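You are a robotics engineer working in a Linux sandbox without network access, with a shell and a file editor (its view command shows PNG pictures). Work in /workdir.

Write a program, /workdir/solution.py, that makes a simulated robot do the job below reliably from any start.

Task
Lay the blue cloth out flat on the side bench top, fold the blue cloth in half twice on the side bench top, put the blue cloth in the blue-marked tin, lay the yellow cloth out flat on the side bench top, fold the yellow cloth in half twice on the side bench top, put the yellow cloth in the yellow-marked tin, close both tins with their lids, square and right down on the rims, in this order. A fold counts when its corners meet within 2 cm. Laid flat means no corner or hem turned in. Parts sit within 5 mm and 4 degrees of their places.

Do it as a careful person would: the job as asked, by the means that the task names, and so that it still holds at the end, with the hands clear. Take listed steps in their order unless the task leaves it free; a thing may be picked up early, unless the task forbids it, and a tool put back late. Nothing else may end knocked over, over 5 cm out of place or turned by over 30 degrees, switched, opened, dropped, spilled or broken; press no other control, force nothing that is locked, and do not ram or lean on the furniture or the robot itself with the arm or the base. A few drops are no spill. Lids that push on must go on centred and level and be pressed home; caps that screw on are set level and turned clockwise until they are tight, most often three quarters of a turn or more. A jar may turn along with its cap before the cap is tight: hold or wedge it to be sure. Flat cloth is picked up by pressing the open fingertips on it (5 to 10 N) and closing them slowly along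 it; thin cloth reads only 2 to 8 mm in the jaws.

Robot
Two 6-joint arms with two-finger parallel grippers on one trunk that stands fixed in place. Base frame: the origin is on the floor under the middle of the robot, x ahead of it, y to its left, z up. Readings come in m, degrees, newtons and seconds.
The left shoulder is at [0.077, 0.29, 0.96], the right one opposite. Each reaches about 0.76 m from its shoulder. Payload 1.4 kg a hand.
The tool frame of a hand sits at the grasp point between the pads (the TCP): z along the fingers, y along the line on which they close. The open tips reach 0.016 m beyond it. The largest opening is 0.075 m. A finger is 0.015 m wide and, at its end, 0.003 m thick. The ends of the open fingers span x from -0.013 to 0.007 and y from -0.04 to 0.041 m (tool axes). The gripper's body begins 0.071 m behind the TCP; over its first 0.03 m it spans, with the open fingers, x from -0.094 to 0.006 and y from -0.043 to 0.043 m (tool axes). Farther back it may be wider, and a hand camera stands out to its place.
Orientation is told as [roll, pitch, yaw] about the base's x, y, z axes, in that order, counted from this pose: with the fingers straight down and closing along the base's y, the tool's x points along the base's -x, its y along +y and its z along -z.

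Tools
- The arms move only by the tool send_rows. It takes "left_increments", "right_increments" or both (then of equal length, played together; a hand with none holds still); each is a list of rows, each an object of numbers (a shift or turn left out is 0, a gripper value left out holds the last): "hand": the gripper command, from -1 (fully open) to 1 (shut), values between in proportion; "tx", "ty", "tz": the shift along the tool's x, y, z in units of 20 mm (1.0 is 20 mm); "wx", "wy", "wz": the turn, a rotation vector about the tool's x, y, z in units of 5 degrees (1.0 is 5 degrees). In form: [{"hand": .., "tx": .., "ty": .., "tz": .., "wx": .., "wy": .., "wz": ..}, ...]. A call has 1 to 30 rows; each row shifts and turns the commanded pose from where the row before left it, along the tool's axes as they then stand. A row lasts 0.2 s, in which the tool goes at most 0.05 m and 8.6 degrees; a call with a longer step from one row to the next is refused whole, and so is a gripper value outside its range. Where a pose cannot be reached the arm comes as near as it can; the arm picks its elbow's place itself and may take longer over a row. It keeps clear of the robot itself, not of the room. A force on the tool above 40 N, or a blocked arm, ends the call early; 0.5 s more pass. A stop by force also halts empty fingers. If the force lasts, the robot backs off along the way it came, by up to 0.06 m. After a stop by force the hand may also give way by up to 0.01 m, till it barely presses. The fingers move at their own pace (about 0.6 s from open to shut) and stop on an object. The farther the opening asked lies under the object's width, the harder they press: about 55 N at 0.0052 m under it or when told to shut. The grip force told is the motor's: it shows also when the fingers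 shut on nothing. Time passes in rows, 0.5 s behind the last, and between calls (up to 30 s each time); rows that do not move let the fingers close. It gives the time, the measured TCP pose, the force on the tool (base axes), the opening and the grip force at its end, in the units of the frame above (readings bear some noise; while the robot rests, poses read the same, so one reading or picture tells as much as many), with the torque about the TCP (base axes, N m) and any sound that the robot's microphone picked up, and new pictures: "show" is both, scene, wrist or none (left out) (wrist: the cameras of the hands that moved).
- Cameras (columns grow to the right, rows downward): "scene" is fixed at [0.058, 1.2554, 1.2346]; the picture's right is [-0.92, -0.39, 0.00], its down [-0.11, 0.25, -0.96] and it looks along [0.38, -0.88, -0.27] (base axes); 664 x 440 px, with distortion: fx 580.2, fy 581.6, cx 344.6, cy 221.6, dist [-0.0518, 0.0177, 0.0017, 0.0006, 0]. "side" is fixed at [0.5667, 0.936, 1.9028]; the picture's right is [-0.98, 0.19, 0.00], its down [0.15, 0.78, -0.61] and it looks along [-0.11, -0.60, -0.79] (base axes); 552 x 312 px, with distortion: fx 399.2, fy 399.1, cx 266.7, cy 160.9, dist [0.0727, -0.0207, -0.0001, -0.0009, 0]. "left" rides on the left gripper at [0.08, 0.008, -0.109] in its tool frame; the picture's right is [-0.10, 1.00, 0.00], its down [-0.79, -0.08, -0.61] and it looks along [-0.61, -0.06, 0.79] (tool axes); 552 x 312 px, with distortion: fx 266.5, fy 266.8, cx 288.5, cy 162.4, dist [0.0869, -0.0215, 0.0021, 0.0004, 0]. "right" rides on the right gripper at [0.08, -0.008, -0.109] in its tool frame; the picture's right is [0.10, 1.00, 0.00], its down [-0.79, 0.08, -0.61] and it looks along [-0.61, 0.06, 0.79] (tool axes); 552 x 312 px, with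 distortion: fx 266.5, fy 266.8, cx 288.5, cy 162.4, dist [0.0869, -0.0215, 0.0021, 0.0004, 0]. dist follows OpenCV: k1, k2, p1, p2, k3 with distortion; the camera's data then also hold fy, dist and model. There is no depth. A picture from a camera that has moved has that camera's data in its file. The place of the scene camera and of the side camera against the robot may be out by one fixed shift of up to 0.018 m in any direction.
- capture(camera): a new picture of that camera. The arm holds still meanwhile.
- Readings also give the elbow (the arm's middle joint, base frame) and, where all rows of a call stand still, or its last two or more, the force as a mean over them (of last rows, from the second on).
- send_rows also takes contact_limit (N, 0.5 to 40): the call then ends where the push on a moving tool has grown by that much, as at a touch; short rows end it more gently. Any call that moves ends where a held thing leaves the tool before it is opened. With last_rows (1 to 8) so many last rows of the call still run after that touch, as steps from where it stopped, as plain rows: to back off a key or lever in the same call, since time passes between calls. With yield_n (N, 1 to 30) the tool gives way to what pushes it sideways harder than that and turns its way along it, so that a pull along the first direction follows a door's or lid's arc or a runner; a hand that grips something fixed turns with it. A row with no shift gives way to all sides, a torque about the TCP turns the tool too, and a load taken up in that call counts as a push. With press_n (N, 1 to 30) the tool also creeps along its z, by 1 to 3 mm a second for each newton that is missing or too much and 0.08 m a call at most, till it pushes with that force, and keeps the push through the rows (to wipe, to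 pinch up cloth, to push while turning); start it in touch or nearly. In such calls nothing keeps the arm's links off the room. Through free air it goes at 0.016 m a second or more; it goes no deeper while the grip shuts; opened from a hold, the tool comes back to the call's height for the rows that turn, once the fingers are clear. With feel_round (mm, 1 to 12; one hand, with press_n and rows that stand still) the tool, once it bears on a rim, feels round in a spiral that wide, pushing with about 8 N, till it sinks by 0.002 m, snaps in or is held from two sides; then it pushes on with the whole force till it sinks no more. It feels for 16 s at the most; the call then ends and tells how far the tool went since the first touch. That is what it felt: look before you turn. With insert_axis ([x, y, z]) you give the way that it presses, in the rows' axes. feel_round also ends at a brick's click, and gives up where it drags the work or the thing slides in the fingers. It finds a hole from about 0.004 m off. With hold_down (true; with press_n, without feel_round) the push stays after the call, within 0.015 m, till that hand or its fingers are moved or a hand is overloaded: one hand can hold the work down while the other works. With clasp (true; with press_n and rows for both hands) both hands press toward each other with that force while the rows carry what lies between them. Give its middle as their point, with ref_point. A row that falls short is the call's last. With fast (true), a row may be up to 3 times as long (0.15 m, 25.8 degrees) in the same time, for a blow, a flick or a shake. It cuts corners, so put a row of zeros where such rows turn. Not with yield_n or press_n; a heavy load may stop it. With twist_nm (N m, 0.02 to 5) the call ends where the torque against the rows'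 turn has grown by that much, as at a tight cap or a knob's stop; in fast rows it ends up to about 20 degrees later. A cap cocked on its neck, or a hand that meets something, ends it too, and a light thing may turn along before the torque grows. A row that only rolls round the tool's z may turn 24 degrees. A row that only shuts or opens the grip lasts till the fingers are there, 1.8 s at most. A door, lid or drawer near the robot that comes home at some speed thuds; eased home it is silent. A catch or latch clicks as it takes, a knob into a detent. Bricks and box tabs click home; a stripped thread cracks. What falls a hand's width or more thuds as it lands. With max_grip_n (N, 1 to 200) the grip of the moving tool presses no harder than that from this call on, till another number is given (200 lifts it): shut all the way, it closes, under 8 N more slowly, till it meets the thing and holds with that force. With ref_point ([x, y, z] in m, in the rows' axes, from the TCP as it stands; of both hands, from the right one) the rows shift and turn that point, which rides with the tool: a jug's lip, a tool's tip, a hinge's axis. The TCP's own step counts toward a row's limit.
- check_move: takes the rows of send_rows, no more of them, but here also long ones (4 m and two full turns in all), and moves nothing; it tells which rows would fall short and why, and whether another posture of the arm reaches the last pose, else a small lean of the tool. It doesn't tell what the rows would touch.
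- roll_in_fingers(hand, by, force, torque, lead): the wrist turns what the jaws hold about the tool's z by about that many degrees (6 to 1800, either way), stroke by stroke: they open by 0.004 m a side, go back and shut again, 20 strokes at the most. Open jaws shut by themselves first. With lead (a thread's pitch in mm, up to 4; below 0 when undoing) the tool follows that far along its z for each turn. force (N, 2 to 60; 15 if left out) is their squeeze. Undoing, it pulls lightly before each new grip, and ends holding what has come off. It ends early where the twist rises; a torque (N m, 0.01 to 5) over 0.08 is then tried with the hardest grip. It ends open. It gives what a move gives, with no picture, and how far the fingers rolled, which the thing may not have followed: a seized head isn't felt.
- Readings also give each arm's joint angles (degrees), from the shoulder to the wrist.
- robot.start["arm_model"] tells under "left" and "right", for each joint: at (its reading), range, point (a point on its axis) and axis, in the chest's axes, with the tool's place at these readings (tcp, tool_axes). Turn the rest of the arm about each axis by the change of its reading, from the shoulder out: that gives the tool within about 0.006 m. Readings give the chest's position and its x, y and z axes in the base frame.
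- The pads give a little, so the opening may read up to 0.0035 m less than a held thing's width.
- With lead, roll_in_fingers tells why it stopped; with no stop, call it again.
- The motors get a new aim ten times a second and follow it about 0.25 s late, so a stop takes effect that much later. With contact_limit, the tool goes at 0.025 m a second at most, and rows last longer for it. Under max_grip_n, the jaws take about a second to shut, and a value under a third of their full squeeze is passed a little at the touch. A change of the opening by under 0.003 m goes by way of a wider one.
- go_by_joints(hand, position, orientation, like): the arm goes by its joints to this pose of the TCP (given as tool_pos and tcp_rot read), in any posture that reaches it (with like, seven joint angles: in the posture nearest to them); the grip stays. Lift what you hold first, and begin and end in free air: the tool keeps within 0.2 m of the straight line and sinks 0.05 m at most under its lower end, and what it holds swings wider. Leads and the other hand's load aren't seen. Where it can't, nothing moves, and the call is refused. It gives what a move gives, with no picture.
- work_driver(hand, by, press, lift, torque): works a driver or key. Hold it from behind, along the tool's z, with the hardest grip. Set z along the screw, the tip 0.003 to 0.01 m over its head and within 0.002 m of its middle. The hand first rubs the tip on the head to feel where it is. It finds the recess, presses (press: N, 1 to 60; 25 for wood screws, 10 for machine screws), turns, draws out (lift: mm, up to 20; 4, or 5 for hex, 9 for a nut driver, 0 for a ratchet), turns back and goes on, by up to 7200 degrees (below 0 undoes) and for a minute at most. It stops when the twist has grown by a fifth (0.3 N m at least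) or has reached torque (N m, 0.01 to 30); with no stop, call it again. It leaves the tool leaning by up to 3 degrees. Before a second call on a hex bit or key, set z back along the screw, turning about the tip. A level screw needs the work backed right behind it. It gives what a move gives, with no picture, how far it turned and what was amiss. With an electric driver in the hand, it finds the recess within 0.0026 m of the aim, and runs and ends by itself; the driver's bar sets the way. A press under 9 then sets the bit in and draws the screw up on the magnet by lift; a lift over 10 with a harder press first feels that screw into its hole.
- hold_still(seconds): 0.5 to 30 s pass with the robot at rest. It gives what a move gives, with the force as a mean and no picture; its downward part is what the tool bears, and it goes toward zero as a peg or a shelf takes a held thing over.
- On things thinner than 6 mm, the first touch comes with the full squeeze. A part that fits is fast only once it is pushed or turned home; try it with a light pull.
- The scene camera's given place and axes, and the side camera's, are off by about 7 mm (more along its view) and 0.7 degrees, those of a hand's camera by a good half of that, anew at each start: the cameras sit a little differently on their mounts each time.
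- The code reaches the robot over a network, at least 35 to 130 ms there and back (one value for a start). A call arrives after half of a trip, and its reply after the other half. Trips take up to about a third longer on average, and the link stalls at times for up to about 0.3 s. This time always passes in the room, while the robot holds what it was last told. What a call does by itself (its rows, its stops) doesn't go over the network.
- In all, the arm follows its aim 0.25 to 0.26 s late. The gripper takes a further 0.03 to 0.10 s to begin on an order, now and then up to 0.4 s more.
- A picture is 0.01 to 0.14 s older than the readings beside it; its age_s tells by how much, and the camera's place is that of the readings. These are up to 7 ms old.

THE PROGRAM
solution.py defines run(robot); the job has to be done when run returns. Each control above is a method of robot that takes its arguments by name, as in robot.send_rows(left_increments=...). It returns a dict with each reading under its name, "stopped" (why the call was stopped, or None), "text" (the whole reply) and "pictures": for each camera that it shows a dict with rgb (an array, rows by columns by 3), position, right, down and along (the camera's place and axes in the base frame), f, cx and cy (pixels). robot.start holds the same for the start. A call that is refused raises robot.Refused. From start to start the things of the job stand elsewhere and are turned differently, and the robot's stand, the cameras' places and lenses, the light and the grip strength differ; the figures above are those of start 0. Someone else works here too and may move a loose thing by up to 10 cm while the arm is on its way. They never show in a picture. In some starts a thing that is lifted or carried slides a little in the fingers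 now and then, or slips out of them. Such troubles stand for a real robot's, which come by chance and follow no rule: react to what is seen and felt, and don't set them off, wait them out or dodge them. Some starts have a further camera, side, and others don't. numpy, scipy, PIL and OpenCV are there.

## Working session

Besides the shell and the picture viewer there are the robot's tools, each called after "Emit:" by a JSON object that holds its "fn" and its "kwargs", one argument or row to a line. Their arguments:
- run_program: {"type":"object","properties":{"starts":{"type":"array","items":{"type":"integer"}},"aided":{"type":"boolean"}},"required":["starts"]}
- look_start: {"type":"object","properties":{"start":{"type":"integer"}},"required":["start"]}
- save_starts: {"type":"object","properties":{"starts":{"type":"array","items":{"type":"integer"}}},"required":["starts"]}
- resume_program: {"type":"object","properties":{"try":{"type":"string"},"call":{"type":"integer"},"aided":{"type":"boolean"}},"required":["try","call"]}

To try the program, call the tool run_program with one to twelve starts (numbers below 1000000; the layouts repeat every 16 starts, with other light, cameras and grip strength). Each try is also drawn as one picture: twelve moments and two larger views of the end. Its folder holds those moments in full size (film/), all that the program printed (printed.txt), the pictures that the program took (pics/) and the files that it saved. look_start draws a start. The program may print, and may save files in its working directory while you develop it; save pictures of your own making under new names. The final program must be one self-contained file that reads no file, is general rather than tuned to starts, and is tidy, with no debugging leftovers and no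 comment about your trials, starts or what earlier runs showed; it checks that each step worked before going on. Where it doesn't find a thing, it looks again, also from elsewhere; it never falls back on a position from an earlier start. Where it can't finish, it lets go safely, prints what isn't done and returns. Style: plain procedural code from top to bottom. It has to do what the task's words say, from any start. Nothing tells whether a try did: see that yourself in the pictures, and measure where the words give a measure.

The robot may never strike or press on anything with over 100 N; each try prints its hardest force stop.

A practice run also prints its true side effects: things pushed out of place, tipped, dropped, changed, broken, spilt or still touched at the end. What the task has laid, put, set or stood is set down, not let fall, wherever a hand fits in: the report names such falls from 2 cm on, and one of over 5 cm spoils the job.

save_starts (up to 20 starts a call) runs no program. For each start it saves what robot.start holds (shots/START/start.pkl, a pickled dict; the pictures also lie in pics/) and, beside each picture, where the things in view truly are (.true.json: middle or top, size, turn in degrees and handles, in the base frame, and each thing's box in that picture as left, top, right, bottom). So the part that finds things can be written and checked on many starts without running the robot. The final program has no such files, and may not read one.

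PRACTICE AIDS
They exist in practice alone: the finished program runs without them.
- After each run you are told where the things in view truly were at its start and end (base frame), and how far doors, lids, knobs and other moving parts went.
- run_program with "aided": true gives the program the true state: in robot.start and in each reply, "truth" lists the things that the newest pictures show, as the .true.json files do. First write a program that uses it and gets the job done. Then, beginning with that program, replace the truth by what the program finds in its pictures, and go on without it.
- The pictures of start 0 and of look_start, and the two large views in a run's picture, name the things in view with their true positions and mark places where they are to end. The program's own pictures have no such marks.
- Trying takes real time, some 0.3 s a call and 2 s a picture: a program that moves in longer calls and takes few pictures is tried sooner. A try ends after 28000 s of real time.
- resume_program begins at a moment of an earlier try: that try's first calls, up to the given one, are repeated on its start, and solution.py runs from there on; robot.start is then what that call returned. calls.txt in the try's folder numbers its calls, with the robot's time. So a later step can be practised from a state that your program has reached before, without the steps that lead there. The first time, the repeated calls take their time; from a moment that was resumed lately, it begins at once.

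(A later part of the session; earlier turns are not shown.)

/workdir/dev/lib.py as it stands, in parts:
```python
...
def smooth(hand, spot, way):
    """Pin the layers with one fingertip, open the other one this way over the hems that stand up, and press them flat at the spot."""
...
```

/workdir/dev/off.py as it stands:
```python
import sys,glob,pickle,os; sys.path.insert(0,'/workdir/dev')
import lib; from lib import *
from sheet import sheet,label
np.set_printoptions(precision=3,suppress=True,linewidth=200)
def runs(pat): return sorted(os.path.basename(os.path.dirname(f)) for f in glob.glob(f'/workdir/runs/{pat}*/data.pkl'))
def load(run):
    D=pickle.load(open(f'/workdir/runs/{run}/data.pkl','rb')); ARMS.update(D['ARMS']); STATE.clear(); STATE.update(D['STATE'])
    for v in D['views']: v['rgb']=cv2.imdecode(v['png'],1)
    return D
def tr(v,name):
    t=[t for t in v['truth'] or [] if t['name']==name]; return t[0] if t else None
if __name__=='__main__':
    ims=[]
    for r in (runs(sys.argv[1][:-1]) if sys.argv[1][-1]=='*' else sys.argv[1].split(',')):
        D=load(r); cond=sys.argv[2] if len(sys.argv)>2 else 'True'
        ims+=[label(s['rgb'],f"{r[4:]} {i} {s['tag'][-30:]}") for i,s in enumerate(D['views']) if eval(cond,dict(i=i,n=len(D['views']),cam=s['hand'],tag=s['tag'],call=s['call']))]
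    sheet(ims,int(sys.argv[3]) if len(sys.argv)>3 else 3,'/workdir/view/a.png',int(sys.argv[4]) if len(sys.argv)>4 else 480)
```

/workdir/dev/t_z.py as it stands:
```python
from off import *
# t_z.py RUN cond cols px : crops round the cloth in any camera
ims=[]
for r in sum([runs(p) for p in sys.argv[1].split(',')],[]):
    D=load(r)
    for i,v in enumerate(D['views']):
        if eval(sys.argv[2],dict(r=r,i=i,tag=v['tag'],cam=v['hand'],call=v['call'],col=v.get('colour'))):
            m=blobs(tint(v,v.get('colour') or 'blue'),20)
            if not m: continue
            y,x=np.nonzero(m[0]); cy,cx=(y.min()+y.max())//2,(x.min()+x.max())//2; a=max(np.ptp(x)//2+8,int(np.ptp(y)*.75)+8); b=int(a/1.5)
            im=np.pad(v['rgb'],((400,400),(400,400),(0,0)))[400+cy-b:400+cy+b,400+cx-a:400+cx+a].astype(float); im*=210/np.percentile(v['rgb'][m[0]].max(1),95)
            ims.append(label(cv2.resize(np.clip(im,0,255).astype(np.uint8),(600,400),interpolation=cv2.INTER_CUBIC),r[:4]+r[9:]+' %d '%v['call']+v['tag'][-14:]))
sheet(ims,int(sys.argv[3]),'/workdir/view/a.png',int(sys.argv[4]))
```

Emit:
{"fn": "run_program", "kwargs": {
  "starts": [48,50,51,52,55,57,58,60,61,62,63,69],
  "aided": true
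}}

```text
start 48: the program ran to its end; ended at 1509 s after 844 calls; force stops 0; side effects: none; picture: runs/088_start48/film.png
truly, at the start (base frame, m): blue cloth middle [0.391, 0.293, 0.744], its own corners [[0.364, 0.39, 0.733], [0.393, 0.325, 0.731], [0.427, 0.254, 0.742], [0.334, 0.336, 0.731]], 29% lying open; side bench top top [0.534, -0.04, 0.73], turned -90.0 degrees; blue-marked tin top [0.404, -0.22, 0.733], turned -90.0 degrees; yellow cloth middle [0.631, 0.311, 0.746], its own corners [[0.539, 0.385, 0.738], [0.576, 0.339, 0.731], [0.733, 0.276, 0.731], [0.698, 0.356, 0.732]], 30% lying open; yellow-marked tin top [0.586, -0.22, 0.733], turned -90.0 degrees; square tin lid middle [0.395, -0.431, 0.747], turned -93.0 degrees; square tin lid middle [0.638, -0.43, 0.747], turned 92.0 degrees; strapped tin pair middle [0.495, -0.22, 0.75], turned -90.0 degrees
truly, at the end (base frame, m): blue cloth middle [0.418, -0.236, 0.739], its own corners [[0.362, -0.185, 0.738], [0.357, -0.183, 0.735], [0.358, -0.188, 0.735], [0.363, -0.193, 0.752]], 25% lying open; side bench top top [0.534, -0.04, 0.73], turned -90.0 degrees; blue-marked tin top [0.404, -0.22, 0.733], turned -90.0 degrees; yellow cloth middle [0.488, 0.072, 0.739], its own corners [[0.56, 0.144, 0.731], [0.341, 0.037, 0.731], [0.549, -0.011, 0.738], [0.524, 0.088, 0.733]], 41% lying open; yellow-marked tin top [0.586, -0.22, 0.733], turned -90.0 degrees; square tin lid middle [0.395, -0.431, 0.747], turned -93.0 degrees; square tin lid middle [0.638, -0.43, 0.747], turned 92.0 degrees; strapped tin pair middle [0.495, -0.22, 0.75], turned -90.0 degrees

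start 50: the program ran to its end; ended at 1552 s after 831 calls; force stops 0; side effects: none; picture: runs/088_start50/film.png
truly, at the start (base frame, m): blue cloth middle [0.307, 0.226, 0.745], its own corners [[0.269, 0.335, 0.731], [0.321, 0.257, 0.731], [0.359, 0.08, 0.731], [0.24, 0.247, 0.733]], 42% lying open; side bench top top [0.484, -0.04, 0.73], turned -90.0 degrees; blue-marked tin top [0.354, -0.22, 0.733], turned -90.0 degrees; yellow cloth middle [0.537, 0.342, 0.744], its own corners [[0.426, 0.349, 0.731], [0.479, 0.336, 0.731], [0.64, 0.364, 0.731], [0.564, 0.425, 0.731]], 31% lying open; yellow-marked tin top [0.536, -0.22, 0.733], turned -90.0 degrees; square tin lid middle [0.396, -0.425, 0.747], turned -178.0 degrees; square tin lid middle [0.645, -0.42, 0.747], turned 7.0 degrees; strapped tin pair middle [0.445, -0.22, 0.75], turned -90.0 degrees
truly, at the end (base frame, m): blue cloth middle [0.36, -0.222, 0.737], its own corners [[0.299, -0.174, 0.741], [0.303, -0.17, 0.738], [0.297, -0.169, 0.737], [0.298, -0.175, 0.735]], 27% lying open; side bench top top [0.484, -0.04, 0.73], turned -90.0 degrees; blue-marked tin top [0.354, -0.22, 0.733], turned -90.0 degrees; yellow cloth middle [0.401, 0.014, 0.733], its own corners [[0.344, 0.074, 0.731], [0.344, 0.071, 0.731], [0.344, 0.066, 0.746], [0.346, 0.059, 0.745]], 27% lying open; yellow-marked tin top [0.536, -0.22, 0.733], turned -90.0 degrees; square tin lid middle [0.396, -0.425, 0.747], turned -178.0 degrees; square tin lid middle [0.645, -0.42, 0.747], turned 7.0 degrees; strapped tin pair middle [0.445, -0.22, 0.75], turned -90.0 degrees

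start 51: the program ran to its end; ended at 1600 s after 859 calls; force stops 0; side effects: none; picture: runs/088_start51/film.png
truly, at the start (base frame, m): blue cloth middle [0.424, 0.277, 0.746], its own corners [[0.38, 0.375, 0.731], [0.444, 0.299, 0.731], [0.45, 0.131, 0.749], [0.364, 0.331, 0.731]], 36% lying open; side bench top top [0.534, -0.04, 0.73], turned -90.0 degrees; blue-marked tin top [0.404, -0.22, 0.733], turned -90.0 degrees; yellow cloth middle [0.658, 0.287, 0.741], its own corners [[0.542, 0.34, 0.734], [0.587, 0.294, 0.731], [0.758, 0.257, 0.731], [0.744, 0.356, 0.731]], 39% lying open; yellow-marked tin top [0.586, -0.22, 0.733], turned -90.0 degrees; square tin lid middle [0.422, -0.431, 0.747], turned -99.0 degrees; square tin lid middle [0.666, -0.428, 0.747], turned -169.0 degrees; strapped tin pair middle [0.495, -0.22, 0.75], turned -90.0 degrees
truly, at the end (base frame, m): blue cloth middle [0.417, -0.218, 0.738], its own corners [[0.369, -0.163, 0.735], [0.366, -0.16, 0.735], [0.364, -0.161, 0.74], [0.364, -0.162, 0.741]], 27% lying open; side bench top top [0.534, -0.04, 0.73], turned -90.0 degrees; blue-marked tin top [0.404, -0.22, 0.733], turned -90.0 degrees; yellow cloth middle [0.658, 0.287, 0.741], its own corners [[0.542, 0.34, 0.734], [0.587, 0.294, 0.731], [0.758, 0.257, 0.731], [0.744, 0.356, 0.731]], 39% lying open; yellow-marked tin top [0.586, -0.22, 0.733], turned -90.0 degrees; square tin lid middle [0.422, -0.431, 0.747], turned -99.0 degrees; square tin lid middle [0.666, -0.428, 0.747], turned -169.0 degrees; strapped tin pair middle [0.495, -0.22, 0.75], turned -90.0 degrees

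start 52: the program ran to its end; ended at 1550 s after 769 calls; force stops 0; side effects: none; picture: runs/088_start52/film.png
truly, at the start (base frame, m): blue cloth middle [0.264, 0.274, 0.744], its own corners [[0.217, 0.357, 0.731], [0.272, 0.301, 0.731], [0.297, 0.221, 0.746], [0.225, 0.326, 0.731]], 30% lying open; side bench top top [0.434, 0.01, 0.73], turned -90.0 degrees; yellow cloth middle [0.51, 0.283, 0.744], its own corners [[0.408, 0.342, 0.732], [0.432, 0.307, 0.731], [0.611, 0.282, 0.731], [0.588, 0.325, 0.732]], 27% lying open; yellow-marked tin top [0.486, -0.17, 0.733], turned -90.0 degrees; square tin lid middle [0.279, -0.377, 0.747], turned -93.0 degrees; square tin lid middle [0.581, -0.374, 0.747], turned -97.0 degrees; strapped tin pair middle [0.395, -0.17, 0.75], turned -90.0 degrees
truly, at the end (base frame, m): blue cloth middle [0.431, 0.076, 0.732], its own corners [[0.545, -0.037, 0.739], [0.544, 0.193, 0.736], [0.306, 0.197, 0.736], [0.328, -0.037, 0.74]], 95% lying open; side bench top top [0.434, 0.01, 0.73], turned -90.0 degrees; yellow cloth middle [0.51, 0.282, 0.743], its own corners [[0.406, 0.339, 0.731], [0.432, 0.308, 0.731], [0.611, 0.282, 0.731], [0.589, 0.325, 0.731]], 28% lying open; yellow-marked tin top [0.486, -0.171, 0.733], turned -90.0 degrees; square tin lid middle [0.279, -0.377, 0.747], turned -93.0 degrees; square tin lid middle [0.581, -0.374, 0.747], turned -97.0 degrees; strapped tin pair middle [0.395, -0.171, 0.75], turned -90.0 degrees

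start 55: the program ran to its end; ended at 1512 s after 832 calls; force stops 0; side effects: none; picture: runs/088_start55/film.png
truly, at the start (base frame, m): blue cloth middle [0.321, 0.336, 0.748], its own corners [[0.307, 0.439, 0.731], [0.319, 0.364, 0.731], [0.355, 0.255, 0.731], [0.27, 0.391, 0.731]], 30% lying open; side bench top top [0.484, -0.04, 0.73], turned -90.0 degrees; blue-marked tin top [0.354, -0.22, 0.733], turned -90.0 degrees; yellow cloth middle [0.598, 0.325, 0.744], its own corners [[0.49, 0.326, 0.735], [0.536, 0.302, 0.731], [0.724, 0.27, 0.731], [0.629, 0.424, 0.731]], 37% lying open; yellow-marked tin top [0.536, -0.22, 0.733], turned -90.0 degrees; square tin lid middle [0.344, -0.415, 0.747], turned -94.0 degrees; square tin lid middle [0.62, -0.419, 0.747], turned -96.0 degrees; strapped tin pair middle [0.445, -0.22, 0.75], turned -90.0 degrees
truly, at the end (base frame, m): blue cloth middle [0.357, -0.225, 0.737], its own corners [[0.291, -0.174, 0.737], [0.297, -0.176, 0.735], [0.296, -0.182, 0.744], [0.29, -0.179, 0.742]], 27% lying open; side bench top top [0.484, -0.04, 0.73], turned -90.0 degrees; blue-marked tin top [0.354, -0.22, 0.733], turned -90.0 degrees; yellow cloth middle [0.394, 0.047, 0.731], its own corners [[0.522, -0.068, 0.731], [0.504, 0.17, 0.731], [0.272, 0.156, 0.731], [0.28, -0.082, 0.734]], 97% lying open; yellow-marked tin top [0.536, -0.22, 0.733], turned -90.0 degrees; square tin lid middle [0.398, -0.443, 0.747], turned -91.0 degrees; square tin lid middle [0.62, -0.419, 0.747], turned -96.0 degrees; strapped tin pair middle [0.445, -0.22, 0.75], turned -90.0 degrees

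start 57: the program ran to its end; ended at 1613 s after 841 calls; force stops 0; side effects: none; picture: runs/088_start57/film.png
truly, at the start (base frame, m): blue cloth middle [0.427, 0.181, 0.746], its own corners [[0.399, 0.284, 0.731], [0.412, 0.207, 0.731], [0.438, 0.054, 0.78], [0.374, 0.233, 0.731]], 33% lying open; side bench top top [0.534, -0.09, 0.73], turned -90.0 degrees; blue-marked tin top [0.404, -0.27, 0.733], turned -90.0 degrees; yellow cloth middle [0.669, 0.225, 0.744], its own corners [[0.571, 0.286, 0.734], [0.595, 0.223, 0.731], [0.757, 0.195, 0.731], [0.76, 0.289, 0.732]], 38% lying open; yellow-marked tin top [0.586, -0.27, 0.733], turned -90.0 degrees; square tin lid middle [0.384, -0.485, 0.747], turned -95.0 degrees; square tin lid middle [0.652, -0.471, 0.747], turned -98.0 degrees; strapped tin pair middle [0.495, -0.27, 0.75], turned -90.0 degrees
truly, at the end (base frame, m): blue cloth middle [0.378, -0.041, 0.735], its own corners [[0.449, -0.07, 0.731], [0.3, 0.081, 0.738], [0.318, -0.054, 0.731], [0.478, -0.161, 0.731]], 65% lying open; side bench top top [0.534, -0.09, 0.73], turned -90.0 degrees; blue-marked tin top [0.404, -0.27, 0.733], turned -90.0 degrees; yellow cloth middle [0.669, 0.225, 0.744], its own corners [[0.571, 0.286, 0.734], [0.595, 0.223, 0.731], [0.757, 0.195, 0.731], [0.76, 0.289, 0.732]], 38% lying open; yellow-marked tin top [0.586, -0.27, 0.733], turned -90.0 degrees; square tin lid middle [0.384, -0.485, 0.747], turned -95.0 degrees; square tin lid middle [0.652, -0.471, 0.747], turned -98.0 degrees; strapped tin pair middle [0.495, -0.27, 0.75], turned -90.0 degrees

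start 58: the program ran to its end; ended at 1527 s after 798 calls; force stops 0; side effects: none; picture: runs/088_start58/film.png
truly, at the start (base frame, m): blue cloth middle [0.312, 0.219, 0.747], its own corners [[0.277, 0.302, 0.731], [0.298, 0.254, 0.733], [0.345, 0.179, 0.75], [0.261, 0.262, 0.731]], 28% lying open; side bench top top [0.484, -0.04, 0.73], turned -90.0 degrees; blue-marked tin top [0.354, -0.22, 0.733], turned -90.0 degrees; yellow cloth middle [0.494, 0.258, 0.747], its own corners [[0.381, 0.281, 0.736], [0.438, 0.251, 0.731], [0.593, 0.273, 0.731], [0.544, 0.329, 0.742]], 26% lying open; yellow-marked tin top [0.536, -0.22, 0.733], turned -90.0 degrees; square tin lid middle [0.327, -0.416, 0.747], turned -88.0 degrees; square tin lid middle [0.583, -0.432, 0.747], turned -85.0 degrees; strapped tin pair middle [0.445, -0.22, 0.75], turned -90.0 degrees
truly, at the end (base frame, m): blue cloth middle [0.313, 0.068, 0.739], its own corners [[0.278, 0.082, 0.739], [0.279, 0.183, 0.738], [0.314, 0.047, 0.732], [0.313, -0.041, 0.733]], 41% lying open; side bench top top [0.484, -0.04, 0.73], turned -90.0 degrees; blue-marked tin top [0.354, -0.222, 0.733], turned -90.0 degrees; yellow cloth middle [0.494, 0.258, 0.746], its own corners [[0.383, 0.28, 0.735], [0.438, 0.251, 0.731], [0.593, 0.273, 0.731], [0.544, 0.329, 0.742]], 26% lying open; yellow-marked tin top [0.536, -0.221, 0.733], turned -90.0 degrees; square tin lid middle [0.327, -0.416, 0.747], turned -88.0 degrees; square tin lid middle [0.583, -0.432, 0.747], turned -85.0 degrees; strapped tin pair middle [0.445, -0.222, 0.75], turned -90.0 degrees

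start 60: the program ran to its end; ended at 1508 s after 818 calls; force stops 0; side effects: none; picture: runs/088_start60/film.png
truly, at the start (base frame, m): blue cloth middle [0.378, 0.237, 0.743], its own corners [[0.348, 0.342, 0.731], [0.391, 0.269, 0.731], [0.391, 0.083, 0.731], [0.307, 0.282, 0.731]], 44% lying open; side bench top top [0.484, -0.04, 0.73], turned -90.0 degrees; blue-marked tin top [0.354, -0.22, 0.733], turned -90.0 degrees; yellow cloth middle [0.578, 0.267, 0.741], its own corners [[0.479, 0.34, 0.731], [0.529, 0.294, 0.731], [0.65, 0.243, 0.731], [0.651, 0.326, 0.731]], 34% lying open; yellow-marked tin top [0.536, -0.22, 0.733], turned -90.0 degrees; square tin lid middle [0.327, -0.425, 0.747], turned -89.0 degrees; square tin lid middle [0.549, -0.42, 0.747], turned -88.0 degrees; strapped tin pair middle [0.445, -0.22, 0.75], turned -90.0 degrees
truly, at the end (base frame, m): blue cloth middle [0.358, -0.222, 0.737], its own corners [[0.3, -0.173, 0.742], [0.305, -0.166, 0.743], [0.301, -0.166, 0.735], [0.299, -0.169, 0.735]], 26% lying open; side bench top top [0.484, -0.04, 0.73], turned -90.0 degrees; blue-marked tin top [0.354, -0.22, 0.733], turned -90.0 degrees; yellow cloth middle [0.435, 0.07, 0.732], its own corners [[0.569, 0.178, 0.733], [0.544, -0.06, 0.737], [0.3, -0.038, 0.731], [0.328, 0.201, 0.731]], 98% lying open; yellow-marked tin top [0.536, -0.22, 0.733], turned -90.0 degrees; square tin lid middle [0.327, -0.425, 0.747], turned -89.0 degrees; square tin lid middle [0.549, -0.42, 0.747], turned -88.0 degrees; strapped tin pair middle [0.445, -0.22, 0.75], turned -90.0 degrees

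start 61: the program ran to its end; ended at 1519 s after 823 calls; force stops 0; side effects: none; picture: runs/088_start61/film.png
truly, at the start (base frame, m): blue cloth middle [0.438, 0.181, 0.746], its own corners [[0.403, 0.288, 0.731], [0.45, 0.211, 0.73], [0.48, 0.13, 0.736], [0.364, 0.218, 0.731]], 31% lying open; side bench top top [0.534, -0.14, 0.73], turned -90.0 degrees; blue-marked tin top [0.404, -0.32, 0.733], turned -90.0 degrees; yellow cloth middle [0.658, 0.204, 0.744], its own corners [[0.538, 0.207, 0.735], [0.596, 0.169, 0.731], [0.761, 0.204, 0.731], [0.698, 0.306, 0.732]], 39% lying open; yellow-marked tin top [0.586, -0.32, 0.733], turned -90.0 degrees; square tin lid middle [0.378, -0.539, 0.747], turned -90.0 degrees; square tin lid middle [0.607, -0.54, 0.747], turned -89.0 degrees; strapped tin pair middle [0.495, -0.32, 0.75], turned -90.0 degrees
truly, at the end (base frame, m): blue cloth middle [0.396, -0.32, 0.737], its own corners [[0.342, -0.264, 0.735], [0.341, -0.266, 0.744], [0.345, -0.259, 0.741], [0.338, -0.262, 0.737]], 27% lying open; side bench top top [0.534, -0.14, 0.73], turned -90.0 degrees; blue-marked tin top [0.404, -0.32, 0.733], turned -90.0 degrees; yellow cloth middle [0.434, 0.024, 0.732], its own corners [[0.554, 0.14, 0.734], [0.318, 0.141, 0.731], [0.312, -0.097, 0.731], [0.539, -0.082, 0.744]], 95% lying open; yellow-marked tin top [0.586, -0.32, 0.733], turned -90.0 degrees; square tin lid middle [0.378, -0.539, 0.747], turned -90.0 degrees; square tin lid middle [0.607, -0.54, 0.747], turned -89.0 degrees; strapped tin pair middle [0.495, -0.32, 0.75], turned -90.0 degrees

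start 62: the program ran to its end; ended at 1526 s after 798 calls; force stops 0; side effects: none; picture: runs/088_start62/film.png
truly, at the start (base frame, m): blue cloth middle [0.389, 0.355, 0.743], its own corners [[0.381, 0.454, 0.732], [0.392, 0.388, 0.731], [0.393, 0.275, 0.744], [0.354, 0.417, 0.731]], 32% lying open; side bench top top [0.484, 0.01, 0.73], turned -90.0 degrees; blue-marked tin top [0.354, -0.17, 0.733], turned -90.0 degrees; yellow cloth middle [0.603, 0.297, 0.744], its own corners [[0.499, 0.353, 0.731], [0.549, 0.311, 0.731], [0.711, 0.254, 0.731], [0.664, 0.37, 0.732]], 35% lying open; yellow-marked tin top [0.536, -0.17, 0.733], turned -90.0 degrees; square tin lid middle [0.375, -0.388, 0.747], turned -94.0 degrees; square tin lid middle [0.612, -0.377, 0.747], turned 99.0 degrees; strapped tin pair middle [0.445, -0.17, 0.75], turned -90.0 degrees
truly, at the end (base frame, m): blue cloth middle [0.435, 0.189, 0.743], its own corners [[0.389, 0.164, 0.731], [0.542, 0.108, 0.744], [0.406, 0.112, 0.731], [0.367, 0.259, 0.744]], 38% lying open; side bench top top [0.484, 0.01, 0.73], turned -90.0 degrees; blue-marked tin top [0.354, -0.17, 0.733], turned -90.0 degrees; yellow cloth middle [0.604, 0.296, 0.744], its own corners [[0.499, 0.349, 0.731], [0.549, 0.311, 0.731], [0.711, 0.254, 0.731], [0.664, 0.372, 0.732]], 35% lying open; yellow-marked tin top [0.536, -0.17, 0.733], turned -90.0 degrees; square tin lid middle [0.375, -0.388, 0.747], turned -94.0 degrees; square tin lid middle [0.612, -0.377, 0.747], turned 99.0 degrees; strapped tin pair middle [0.445, -0.17, 0.75], turned -90.0 degrees

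start 63: the program ran to its end; ended at 1537 s after 814 calls; force stops 0; side effects: none; picture: runs/088_start63/film.png
truly, at the start (base frame, m): blue cloth middle [0.36, 0.285, 0.745], its own corners [[0.453, 0.33, 0.772], [0.318, 0.325, 0.771], [0.284, 0.214, 0.731], [0.431, 0.184, 0.763]], 47% lying open; side bench top top [0.484, -0.04, 0.73], turned -90.0 degrees; blue-marked tin top [0.354, -0.22, 0.733], turned -90.0 degrees; yellow cloth middle [0.518, 0.298, 0.745], its own corners [[0.416, 0.367, 0.731], [0.454, 0.3, 0.73], [0.615, 0.268, 0.731], [0.578, 0.354, 0.731]], 32% lying open; yellow-marked tin top [0.536, -0.22, 0.733], turned -90.0 degrees; square tin lid middle [0.339, -0.428, 0.747], turned -82.0 degrees; square tin lid middle [0.587, -0.415, 0.747], turned -88.0 degrees; strapped tin pair middle [0.445, -0.22, 0.75], turned -90.0 degrees
truly, at the end (base frame, m): blue cloth middle [0.351, -0.206, 0.737], its own corners [[0.292, -0.147, 0.738], [0.297, -0.15, 0.748], [0.302, -0.151, 0.736], [0.293, -0.146, 0.737]], 26% lying open; side bench top top [0.484, -0.04, 0.73], turned -90.0 degrees; blue-marked tin top [0.354, -0.22, 0.733], turned -90.0 degrees; yellow cloth middle [0.376, 0.126, 0.741], its own corners [[0.325, 0.079, 0.732], [0.452, 0.025, 0.734], [0.43, 0.082, 0.746], [0.388, 0.254, 0.731]], 39% lying open; yellow-marked tin top [0.536, -0.22, 0.733], turned -90.0 degrees; square tin lid middle [0.339, -0.428, 0.747], turned -82.0 degrees; square tin lid middle [0.587, -0.415, 0.747], turned -88.0 degrees; strapped tin pair middle [0.445, -0.22, 0.75], turned -90.0 degrees

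start 69: the program ran to its end; ended at 1543 s after 863 calls; force stops 0; side effects: none; picture: runs/088_start69/film.png
truly, at the start (base frame, m): blue cloth middle [0.34, 0.295, 0.741], its own corners [[0.304, 0.392, 0.736], [0.334, 0.327, 0.731], [0.371, 0.203, 0.74], [0.282, 0.344, 0.731]], 32% lying open; side bench top top [0.434, -0.04, 0.73], turned -90.0 degrees; blue-marked tin top [0.304, -0.22, 0.733], turned -90.0 degrees; yellow cloth middle [0.548, 0.312, 0.747], its own corners [[0.43, 0.311, 0.735], [0.488, 0.284, 0.73], [0.657, 0.321, 0.731], [0.598, 0.381, 0.731]], 30% lying open; yellow-marked tin top [0.486, -0.22, 0.733], turned -90.0 degrees; square tin lid middle [0.286, -0.438, 0.747], turned -85.0 degrees; square tin lid middle [0.564, -0.436, 0.747], turned -92.0 degrees; strapped tin pair middle [0.395, -0.22, 0.75], turned -90.0 degrees
truly, at the end (base frame, m): blue cloth middle [0.382, 0.082, 0.732], its own corners [[0.488, -0.058, 0.731], [0.249, -0.023, 0.731], [0.279, 0.221, 0.731], [0.514, 0.184, 0.735]], 99% lying open; side bench top top [0.434, -0.04, 0.73], turned -90.0 degrees; blue-marked tin top [0.304, -0.22, 0.733], turned -90.0 degrees; yellow cloth middle [0.548, 0.312, 0.747], its own corners [[0.43, 0.311, 0.735], [0.488, 0.284, 0.73], [0.657, 0.321, 0.731], [0.598, 0.381, 0.731]], 30% lying open; yellow-marked tin top [0.486, -0.22, 0.733], turned -90.0 degrees; square tin lid middle [0.286, -0.438, 0.747], turned -85.0 degrees; square tin lid middle [0.564, -0.436, 0.747], turned -92.0 degrees; strapped tin pair middle [0.395, -0.22, 0.75], turned -90.0 degrees
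```

```bash
cd /workdir/dev; ./O 088 48 50 51 52 55 57 58 60 61 62 63 69 | sed -E 's/ NOTE tilt [-0-9.]+//g; s/ NOTE track [^]]*\] [^]]*\]//g; s/ NOTE brushed [-0-9.,]+ F [-0-9,]*/ br/g; s/ a\[[^]]*\]//g; s/ at \[[-0-9,]*\]//; s/ \[[-0-9,]*\]\+/ /g; s/ fill / /g; s/E corner/C/g; s/ [lr][12]\.[0-9]//g; s/ P[-+]\/[0-9]+//g'
```

```text
== 48 |80 S29 CUTR r25.9 l26.5 r3.2 l3.2 L |155 S35 L |197 S46 l0.0 L |251 S61 L
294 S92 z[7 1 1 2] w31 g[3 3 6 12] str str
333 S94 z[5 1 1 2] w10 g[2 0 1 10] comb3 br
373 S93 z[4 1 1 2] w9 g[2 2 2 5] str str
414 S97 z[4 1 1 2] w4 g[2 1 2 2]
   fold1 pairs 4 [-4,-2,0] 12 [9,-6,-4] |461 S47 E 1 [125 243] 0.92 C s0.98 d3 r13 C s1.00 d5 r61 r0.0 L
527 S95 z[5 1 1 1] w16 g[9 11 9 1] str str
562 S100 z[4 1 1 1] w3 g[4 5 4 0]
   fold1 pairs 4 [3,-3,0] 10 [10,-1,-3] |605 S50 E 1 [122 251] 0.98 C s1.00 d2 r13 C s1.00 d4 r11 l7.0 LB 0 264
   drawn all 22 [[1,1,3],[-5,5,1],[-1,2,1],[4,-9,16]] |658 S26 E 2 [121 123] 0.98 C s0.79 d12 r15 LB 1 263
   smoothed all 21 [[1,2,8],[-3,4,5],[0,0,5],[2,-6,23]]
   smoothed all 21 [[2,2,8],[-3,4,5],[-2,-1,5],[3,-6,22]] in tin? 0 [True, True, True] C s0.97 d29 r14 |730 S30 |762 S35 r6.7 L |812 S43 L not done: folding and putting away the yellow cloth; closing the tins
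== 50 |80 S42 L
126 S87 z[1 1 1 2] w30 g[1 4 3 1] CUTR str
158 S99 z[1 1 2 2] w2 g[1 4 0 1] str
184 S99 z[1 1 2 2] w0 g[1 4 0 2] l7.0
   fold1 pairs 20 [20,4,2] 5 [-5,0,2] |228 S51 E 1 [122 250] 0.95 C s1.00 d21 r28 r0.0 L |290 S50 r7.8 L
332 S88 z[2 1 5 5] w47 g[3 16 7 3] comb1 br
372 S93 z[2 1 5 5] w21 g[11 6 3 4] str str
409 S100 z[1 1 3 5] w-1 g[4 1 1 3]
   fold1 pairs 6 [-4,0,5] 6 [-2,6,0] |453 S53 E 1 [125 249] 0.97 C s1.00 d2 r13 C s1.00 d3 r18 l3.2 LB 0 264
   drawn all 10 [[1,-3,9],[3,0,5],[-3,2,6],[-1,1,1]] |511 S27 E 2 [123 125] 0.97 C s1.00 d9 r14 LB 0 264
   smoothed all 8 [[0,-2,12],[4,1,8],[-3,3,7],[-1,-3,5]]
   smoothed all 8 [[0,-2,11],[4,2,8],[-2,3,7],[-1,-3,5]] in tin? 0 [True, True, True] C s0.99 d11 r20 |580 S31 l7.6 |613 S43 L |662 S58 L
705 S92 z[1 1 1 1] w16 g[5 5 5 1] str str
742 S98 z[1 1 1 1] w3 g[1 2 2 2]
   fold1 pairs 3 [-1,-3,0] 7 [-7,-2,1] |786 S50 E 1 [127 253] 0.98 C s1.00 d3 r19 C s0.98 d4 r16 l8.0 LB 0 264
   drawn all 20 [[-1,6,1],[-1,3,1],[0,-2,16],[2,-8,14]] not done: folding and putting away the yellow cloth; closing the tins
== 51 |80 S36 r0.0 L |143 S44 L
185 S90 z[2 1 1 1] w37 g[4 6 4 4] str str
224 S97 z[1 1 1 1] w11 g[0 2 12 2] str
251 S99 z[2 6 1 1] w3 g[1 2 4 1]
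   fold1 pairs 23 [-10,-16,-13] 10 [2,-10,0] |293 S52 E 1 [126 254] 0.93 C s1.00 d4 r14 C s1.00 d13 r15 LB 0 264
   drawn all 41 [[15,16,2],[-2,-2,1],[-4,-20,8],[-9,5,10]] |347 S26 E 2 [128 129] 0.91 C s0.84 d2 r65
   drawn again all 47 [[15,18,1],[-2,-1,1],[-3,-24,9],[-10,7,9]]
   drawn again all 44 [[14,18,1],[-2,-2,1],[-2,-23,10],[-10,6,9]] |372 S27 E 2 [125 129] 0.93 C s1.00 d1 r72 E 1 [125 129] 0.93 |403 S43 L |453 S69 L |496 S70 w98 g[10 9 8 2] L |540 S71 w97 g[11 9 3 1] r8.6 L |589 S70 w82 g[9 6 1 0] comb3 br |627 S73 w76 g[3 7 16 12] comb2 br
668 S95 z[16 1 1 5] w10 g[1 2 8 4] str str
710 S99 z[11 1 1 1] w1 g[0 2 4 2]
   fold1 pairs 2 [-2,1,0] 9 [-8,4,-2] |749 S50 E 1 [123 252] 0.98 C s1.00 d3 r19 C s1.00 d2 r14 l3.2 LB 0 264
   drawn all 13 [[-3,-1,1],[-3,2,1],[3,0,9],[2,-2,12]] |802 S27 E 2 [124 124] 0.97 C s1.00 d6 r17 LB 0 264
   smoothed all 9 [[4,-2,5],[1,1,5],[-3,1,9],[-2,0,11]]
   smoothed all 8 [[3,-1,5],[0,2,5],[-2,0,10],[-2,-1,11]] in tin? 0 [True, True, True] C s1.00 d18 r17 not done: folding and putting away the yellow cloth; closing the tins
== 52 L l0.0 l6.1 L L CUTR L CUTR L w55 g[10 14 8 6] comb0 br w58 g[2 14 8 9] L w47 g[14 19 5 3] comb0 CUTR CUTR CUTR CUTR w42 g[13 5 10 3] comb0 br w22 g[13 1 6 0] str str w9 g[12 0 1 1] L w17 g[10 4 7 3] comb0 CUTR CUTR CUTR CUTR CUTR w6 g[11 2 3 6] no stance no stance r0.7 L w28 g[13 2 4 4] comb0 br not done: folding and putting away the blue cloth; folding and putting away the yellow cloth; closing the tins
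== 55 |80 S30 L |125 S65 l0.0 L
184 S84 z[2 1 1 1] w58 g[12 5 8 2] comb0 br
224 S98 z[4 1 1 2] w13 g[5 2 10 2] str str
264 S99 z[2 1 1 2] w6 g[2 1 7 1] l0.0
305 S92 z[3 1 1 2] E 1 [237 246] 0.92 w31 g[1 1 10 3] str str
349 S100 z[3 1 1 2] w-1 g[3 2 5 1]
   fold1 pairs 7 [3,-6,-3] 10 [8,-5,-2] |396 S49 E 1 [122 247] 0.98 C s1.00 d1 r11 C s1.00 d2 r12 l3.2 LB 0 264
   drawn all 18 [[-2,6,4],[2,1,1],[3,-8,14],[-4,2,9]] |455 S27 E 2 [123 124] 0.98 C s0.89 d12 r17 r3.6 LB 0 264
   smoothed all 15 [[-1,5,5],[6,2,5],[0,-5,16],[-5,-2,13]]
   smoothed all 12 [[-3,4,7],[3,2,5],[3,-4,14],[-3,-1,12]] in tin? 0 [True, True, True] C s1.00 d13 r18 |526 S37 |553 S53 L
602 S85 z[1 1 1 7] w58 g[10 23 9 1] comb1 br
645 S92 z[1 1 1 4] w35 g[17 26 4 6] comb1 br
688 S98 z[1 1 1 9] w12 g[4 2 7 4] str str
729 S100 z[1 1 1 8] w-4 g[2 2 3 2]
   fold1 pairs 4 [-3,2,0] 23 [20,10,4] |771 S49 E 1 [123 248] 0.95 C s1.00 d2 r11 C s1.00 d2 r37 L
816 S97 z[1 1 1 11] w8 g[2 3 10 4] str no stance not done: folding and putting away the yellow cloth; closing the tins
== 57 |80 S33 ISTT |100 S33 ISTF |120 S33 l0.0 l0.0 l0.0 |173 S36 ISTF |192 S36 ISTF |210 S36 l0.4 |248 S33 |279 S34 r0.7 L |345 S38 |378 S49 L
428 S93 z[1 24 1 1] w42 g[8 7 6 24] comb3 br
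469 S96 z[1 21 1 1] w25 g[5 4 6 18] str str
506 S99 z[1 9 1 1] w11 g[2 6 2 6] str
536 S100 z[1 1 1 1] w10 g[1 5 1 6] r6.5
   fold1 pairs 14 [1,12,-7] 22 [-19,12,0] |581 S52 E 1 [121 254] 0.95 C s1.00 d14 r19 C s0.97 d28 r17 r0.0 L
646 S93 z[1 3 1 1] w29 g[2 4 10 8] str str
687 S97 z[1 -2 1 1] w9 g[4 4 6 6] str
713 S97 z[1 -1 1 1] w7 g[0 7 5 7] r7.6
   fold1 pairs 16 [-9,13,-1] 22 [-19,11,0] |756 S50 E 1 [120 249] 0.95 C s1.00 d3 r82 |787 S50 r0.0 L not done: folding and putting away the blue cloth; folding and putting away the yellow cloth; closing the tins
== 58 |80 S28 l6.1 L |135 S23 L |192 S42 |238 S30 l0.0 L |300 S68 r0.6 |341 S36 l0.8 L |390 S56 l0.0 L |450 S60 L |495 S56 L
545 S92 z[1 6 4 8] w48 g[3 6 25 6] comb2 br
583 S97 z[1 7 4 1] w6 g[3 3 5 5] CUTR str
615 S99 z[1 7 4 1] w0 g[2 2 1 2]
   fold1 pairs 14 [-1,14,0] 14 [14,0,0] |657 S51 E 1 [121 245] 0.98 C s1.00 d7 r14 C s1.00 d3 r14 LB 0 264
   drawn all 24 [[2,6,8],[2,-14,15],[-2,5,1],[-1,2,2]] |711 S27 E 2 [119 120] 1.00 C s0.98 d16 r19
   drawn again all 24 [[1,6,10],[2,-14,15],[-3,5,1],[-1,2,2]]
   drawn again all 24 [[1,6,10],[3,-13,16],[-3,5,1],[-1,2,2]] |736 S27 E 2 [121 123] 0.97 C s0.89 d15 r18 E 1 [121 123] 0.97 l8.9 |767 S41 L not done: folding and putting away the blue cloth; folding and putting away the yellow cloth; closing the tins
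== 60 |83 S44 L
130 S84 z[1 1 2 1] w92 g[15 19 3 4] L
177 S82 z[1 2 1 1] w70 g[11 0 8 11] comb0 br
217 S100 z[1 1 1 1] w8 g[9 7 3 6] str str
257 S100 z[1 1 1 1] w-2 g[2 1 2 1]
   fold1 pairs 6 [-6,0,0] 4 [-3,2,0] |300 S51 E 1 [123 246] 0.98 C s1.00 d1 r11 C s1.00 d2 r15 l6.5 LB 0 264
   drawn all 14 [[1,-4,13],[0,2,12],[-4,1,1],[2,2,1]] |355 S27 E 2 [121 127] 0.96 C s0.98 d9 r13 r3.0 LB 0 264
   smoothed all 11 [[-2,-4,13],[3,2,14],[0,2,6],[-2,-1,5]]
   smoothed all 10 [[-1,-5,12],[4,3,13],[0,2,5],[-2,-1,5]] in tin? 0 [True, True, True] C s1.00 d11 r15 |428 S34 |461 S37 L |515 S48 L |564 S74 r0.0 r5.7 L |626 S76 w98 g[10 11 7 8] L |679 S78 w57 g[1 6 1 3] L
727 S85 z[6 9 1 1] w57 g[8 7 1 7] l0.0 L
788 S95 z[3 8 1 1] w16 g[10 4 2 3] str str not done: folding and putting away the yellow cloth; closing the tins
== 61 |80 S31 r0.0 L |140 S73 r0.0 L
196 S97 z[1 1 5 3] w25 g[2 7 3 5] str str
236 S100 z[1 1 3 3] w2 g[2 4 2 3]
   fold1 pairs 6 [-3,-4,3] 6 [-5,-2,2] |280 S49 E 1 [125 252] 0.97 C s1.00 d4 r13 C s1.00 d1 r13 LB 0 264
   drawn all 18 [[-4,3,1],[2,-8,14],[8,5,6],[-5,1,5]] |334 S27 E 2 [125 126] 0.96 C s1.00 d16 r29
   drawn again all 17 [[-4,2,1],[1,-8,14],[8,5,6],[-4,0,5]]
   drawn again all 17 [[-4,2,1],[2,-8,14],[6,5,4],[-5,0,4]] |359 S27 E 2 [124 126] 0.97 C s1.00 d15 r15 r3.6 LB 0 264
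   smoothed all 10 [[0,-1,5],[-1,-3,15],[4,3,10],[-3,2,7]]
   smoothed all 9 [[0,-1,5],[-1,-3,14],[4,4,11],[-3,1,7]] in tin? 0 [True, True, True] C s1.00 d2 r15 |431 S39 |459 S39 l0.0 L |526 S40 |559 S32 L |611 S42 L |661 S49 L |705 S66 r9.1 L |748 S77 w69 g[2 6 4 34] L
795 S90 z[3 1 1 14] w41 g[1 6 3 28] comb3 br not done: folding and putting away the yellow cloth; closing the tins
== 62 |83 S32 l6.4 L
133 S83 z[1 4 7 2] w82 g[15 5 10 3] L
176 S95 z[1 1 2 4] w16 g[5 10 2 0] comb1 CUTR CUTR CUTR
219 S92 z[1 -14 2 8] w22 g[19 2 2 1] comb0 CUTR CUTR CUTR
262 S92 z[1 -8 2 8] w28 g[20 2 3 1] r0.0 L
318 S90 z[7 1 1 2] w31 g[9 2 3 5] str str
359 S98 z[5 1 2 3] w2 g[5 5 1 2]
   fold1 pairs 5 [-5,0,2] 9 [-7,6,0] |400 S51 E 1 [127 245] 0.96 C s1.00 d2 r15 C s0.96 d1 r19 l7.2 LB 0 264
   drawn all 20 [[3,-7,16],[-4,-4,15],[-1,6,2],[2,5,1]] |455 S27 E 2 [122 124] 0.97 C s1.00 d10 r15 r7.6 LB 0 264 laid back all 19 at [334,105] [[4,-5,17],[0,-1,14],[1,5,2],[-5,2,1]] top 18 0.27 |506 S27 E 2 [122 125] 0.96 C s1.00 d8 r16 LB 0 264
   smoothed all 37 [[1,0,45],[0,2,43],[1,0,8],[-2,-1,8]]
   smoothed all 31 [[0,-6,73],[1,-5,73],[-4,9,46],[4,1,49]] in tin? 1 [True, True, False] C s0.18 d20 r111 |592 S21 |623 S32 l4.0 L |679 S41 L |731 S43 l4.0 L |781 S46 not done: folding and putting away the blue cloth; folding and putting away the yellow cloth; closing the tins
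== 63 |80 S47 l3.0 L |132 S60 L |180 S58 L |220 S78 w58 g[3 5 2 0] l7.7 L
265 S83 z[8 12 9 8] w40 g[1 0 2 3] no stance str
292 S84 z[10 12 2 5] w31 g[1 1 4 1] no stance str
320 S84 z[9 12 2 5] w33 g[0 2 3 1] str str
365 S86 z[7 9 2 5] w27 g[2 1 1 0] L
416 S85 z[5 9 4 5] w35 g[1 1 2 2] str str
458 S85 z[4 10 1 4] w27 g[1 0 3 1] str str
504 S86 z[3 10 1 4] w27 g[1 1 2 1] str str
549 S86 z[3 9 1 4] w28 g[1 1 2 1] L
593 S96 z[10 4 1 14] w11 g[5 4 1 9] str str
634 S100 z[4 4 1 7] w-2 g[1 2 1 1]
   fold1 pairs 11 [3,-2,-10] 13 [7,-3,-11] |675 S49 E 1 [123 248] 0.97 C s1.00 d2 r14 C s1.00 d6 r15 LB 0 264
   drawn all 17 [[-1,1,3],[3,-6,13],[1,1,1],[-3,4,1]] |730 S27 E 2 [123 125] 0.98 C s1.00 d10 r20 r3.2 LB 0 264
   smoothed all 13 [[-3,1,5],[0,-1,16],[6,-3,5],[-2,2,5]]
   smoothed all 13 [[-4,1,8],[1,-1,18],[6,-2,6],[-3,2,7]] in tin? 0 [True, True, True] C s0.23 d7 r13 |799 S32 not done: folding and putting away the yellow cloth; closing the tins
== 69 |80 S32 L |127 S71 L
173 S84 z[1 2 1 4] w43 g[6 1 6 4] comb0 br
216 S90 z[1 1 1 5] w27 g[3 1 6 2] comb0 br 
256 S88 z[1 1 1 4] w23 g[2 1 6 1] str str
296 S91 z[1 1 1 3] w19 g[1 1 0 1] str
323 S91 z[1 1 1 3] w20 g[1 2 2 1] str
350 S91 z[1 1 1 3] w13 g[4 2 3 1]
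   fold1 pairs 10 [6,7,3] 21 [6,18,-9] |391 S49 E 1 [122 250] 0.92 C s1.00 d2 r14 C s1.00 d15 r18 l0.0 L |458 S46 l0.0 |510 S39 l0.0 L
570 S90 z[1 1 5 12] w25 g[4 5 11 3] str str
608 S99 z[1 1 4 9] w0 g[1 1 4 1]
   fold1 pairs 13 [5,9,8] 16 [-10,12,-4] |652 S52 E 1 [128 254] 0.93 C s1.00 d3 r12 C s1.00 d16 r17 L |701 S48 r0.0 L
756 S93 z[1 13 1 6] w21 g[3 8 8 3] no stance str
783 S94 z[1 13 1 6] w25 g[7 6 8 1] no stance l0.5 L
834 S94 z[1 1 1 6] w19 g[4 5 8 8] str str not done: folding and putting away the blue cloth; folding and putting away the yellow cloth; closing the tins
```

```bash
cd /workdir/dev
grep -h "cut short\|comb" ../runs/088_start52/log.txt ../runs/088_start62/log.txt | grep -v "left the tool" | cut -c1-330 | head -24; sed -n '/laid back/,/in tin/p' ../runs/088_start62/log.txt | grep -v rock | cut -c1-170
```

```text
[243 505s 1130r] move cut short: out of reach
[347 718s 1505r] move cut short: out of reach
[405 825s 1706r] comb 0 swing -10 lead right cost 42 -39.0 near 162
[487 1000s 1963r] comb 0 swing -17 lead right cost 32 -33.0 near 162
[510 1046s 2030r] move cut short: out of reach
[511 1047s 2031r] move cut short: out of reach
[512 1048s 2033r] move cut short: out of reach
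[513 1049s 2034r] move cut short: out of reach
[531 1079s 2063r] comb 0 swing 1 lead right cost 43 -29.0 near 162
[654 1326s 2409r] comb 0 swing -3 lead right cost 16 -21.0 near 162
[676 1371s 2484r] move cut short: out of reach
[677 1372s 2487r] move cut short: out of reach
[678 1373s 2489r] move cut short: out of reach
[679 1374s 2491r] move cut short: out of reach
[680 1374s 2493r] move cut short: out of reach
[739 1489s 2712r] comb 0 swing -12 lead right cost 29 -21.0 near 162
[176 362s 684r] comb 1 swing -94 lead right cost 22 -21.0 near 194
[198 405s 765r] move cut short: out of reach
[199 406s 767r] move cut short: out of reach
[200 407s 770r] move cut short: out of reach
[219 431s 804r] comb 0 swing 4 lead right cost 16 -34.0 near 194
[241 476s 887r] move cut short: out of reach
[242 477s 889r] move cut short: out of reach
[243 478s 891r] move cut short: out of reach
[492 933s 1623r] laid back all 19 at [334,105] [[4,-5,17],[0,-1,14],[1,5,2],[-5,2,1]] top 18 0.27
[505 959s 1644r] state open 0.27 top 18 sides [19.  6. 14.  7.] diag [18. 14.] z [17. 14.  2.  1.]
[506 960s 1645r] MARK round 506
[506 960s 1645r] extent 2 [122. 125.] fill 0.96
[508 964s 1648r] extent corner s1.00 d8 r16
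[508 964s 1648r] 964 s: the blue cloth is folded twice, with its top corner about 8 mm off
[515 978s 1658r] tins moved [-2.   2.2] 0.3 [0.216 0.371 0.398 0.428]
[518 982s 1662r]    follow [1 3] 0.95
[523 992s 1675r] NOTE tilt -1.9
[525 999s 1703r] move cut short: stopped in row 26 (right hand): the held thing left the tool; the commanded pose is now the measured one
[528 1003s 1723r]   pinch right [0.38 0.11] yaw 2 lean 19 corner 3 off 30 gap 2.8 tilt 4.9 outer 1,-0.6 inner 4,-0.4 F -4,13 T 0.13
[530 1005s 1731r] pinched all 51 at [348,69] [[-10,-14,52],[-7,-13,55],[8,9,46],[9,19,18]] top 55 0.21 [380,56,9]2.8
[532 1008s 1742r] left behind 0 264
[533 1008s 1744r] peeled all 50 at [348,12] [[-10,-15,110],[-7,-14,113],[8,8,105],[9,21,81]] top 113 0.13 [382,1,67]2.8
[537 1020s 1784r] in all 51 at [287,-152] [[-10,-14,55],[-7,-13,58],[8,8,52],[9,20,23]] top 58 0.2 [318,-163,13]2.8
[541 1024s 1795r] off all 17 at [276,-116] [[0,-3,18],[0,-1,19],[3,7,5],[-3,-2,5]] top 24 0.26
[543 1031s 1810r] smooth gap 69.2 tilt 15.5 outer 9,7.9 inner 76,26.4 F 2,13 T -0.35
[545 1032s 1814r] smoothed all 37 at [281,-93] [[1,0,45],[0,2,43],[1,0,8],[-2,-1,8]] top 45 0.25
[547 1039s 1829r] smooth gap 69.2 tilt 14.9 outer 10,7.7 inner 76,25.4 F 2,16 T -0.35
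[549 1040s 1834r] smoothed all 31 at [297,-94] [[0,-6,73],[1,-5,73],[-4,9,46],[4,1,49]] top 73 0.19
[550 1040s 1835r] stowed all 31 at [297,-94] [[0,-6,73],[1,-5,73],[-4,9,46],[4,1,49]] top 73 0.19
[550 1040s 1835r] tin [ 326. -172.]
[558 1050s 1846r] in tin? 1 [True, True, False]
```

```bash
cd /workdir/dev; python3 t_z.py '088_start62' "530<call<570" 4 380
```

```text
(no output)
```

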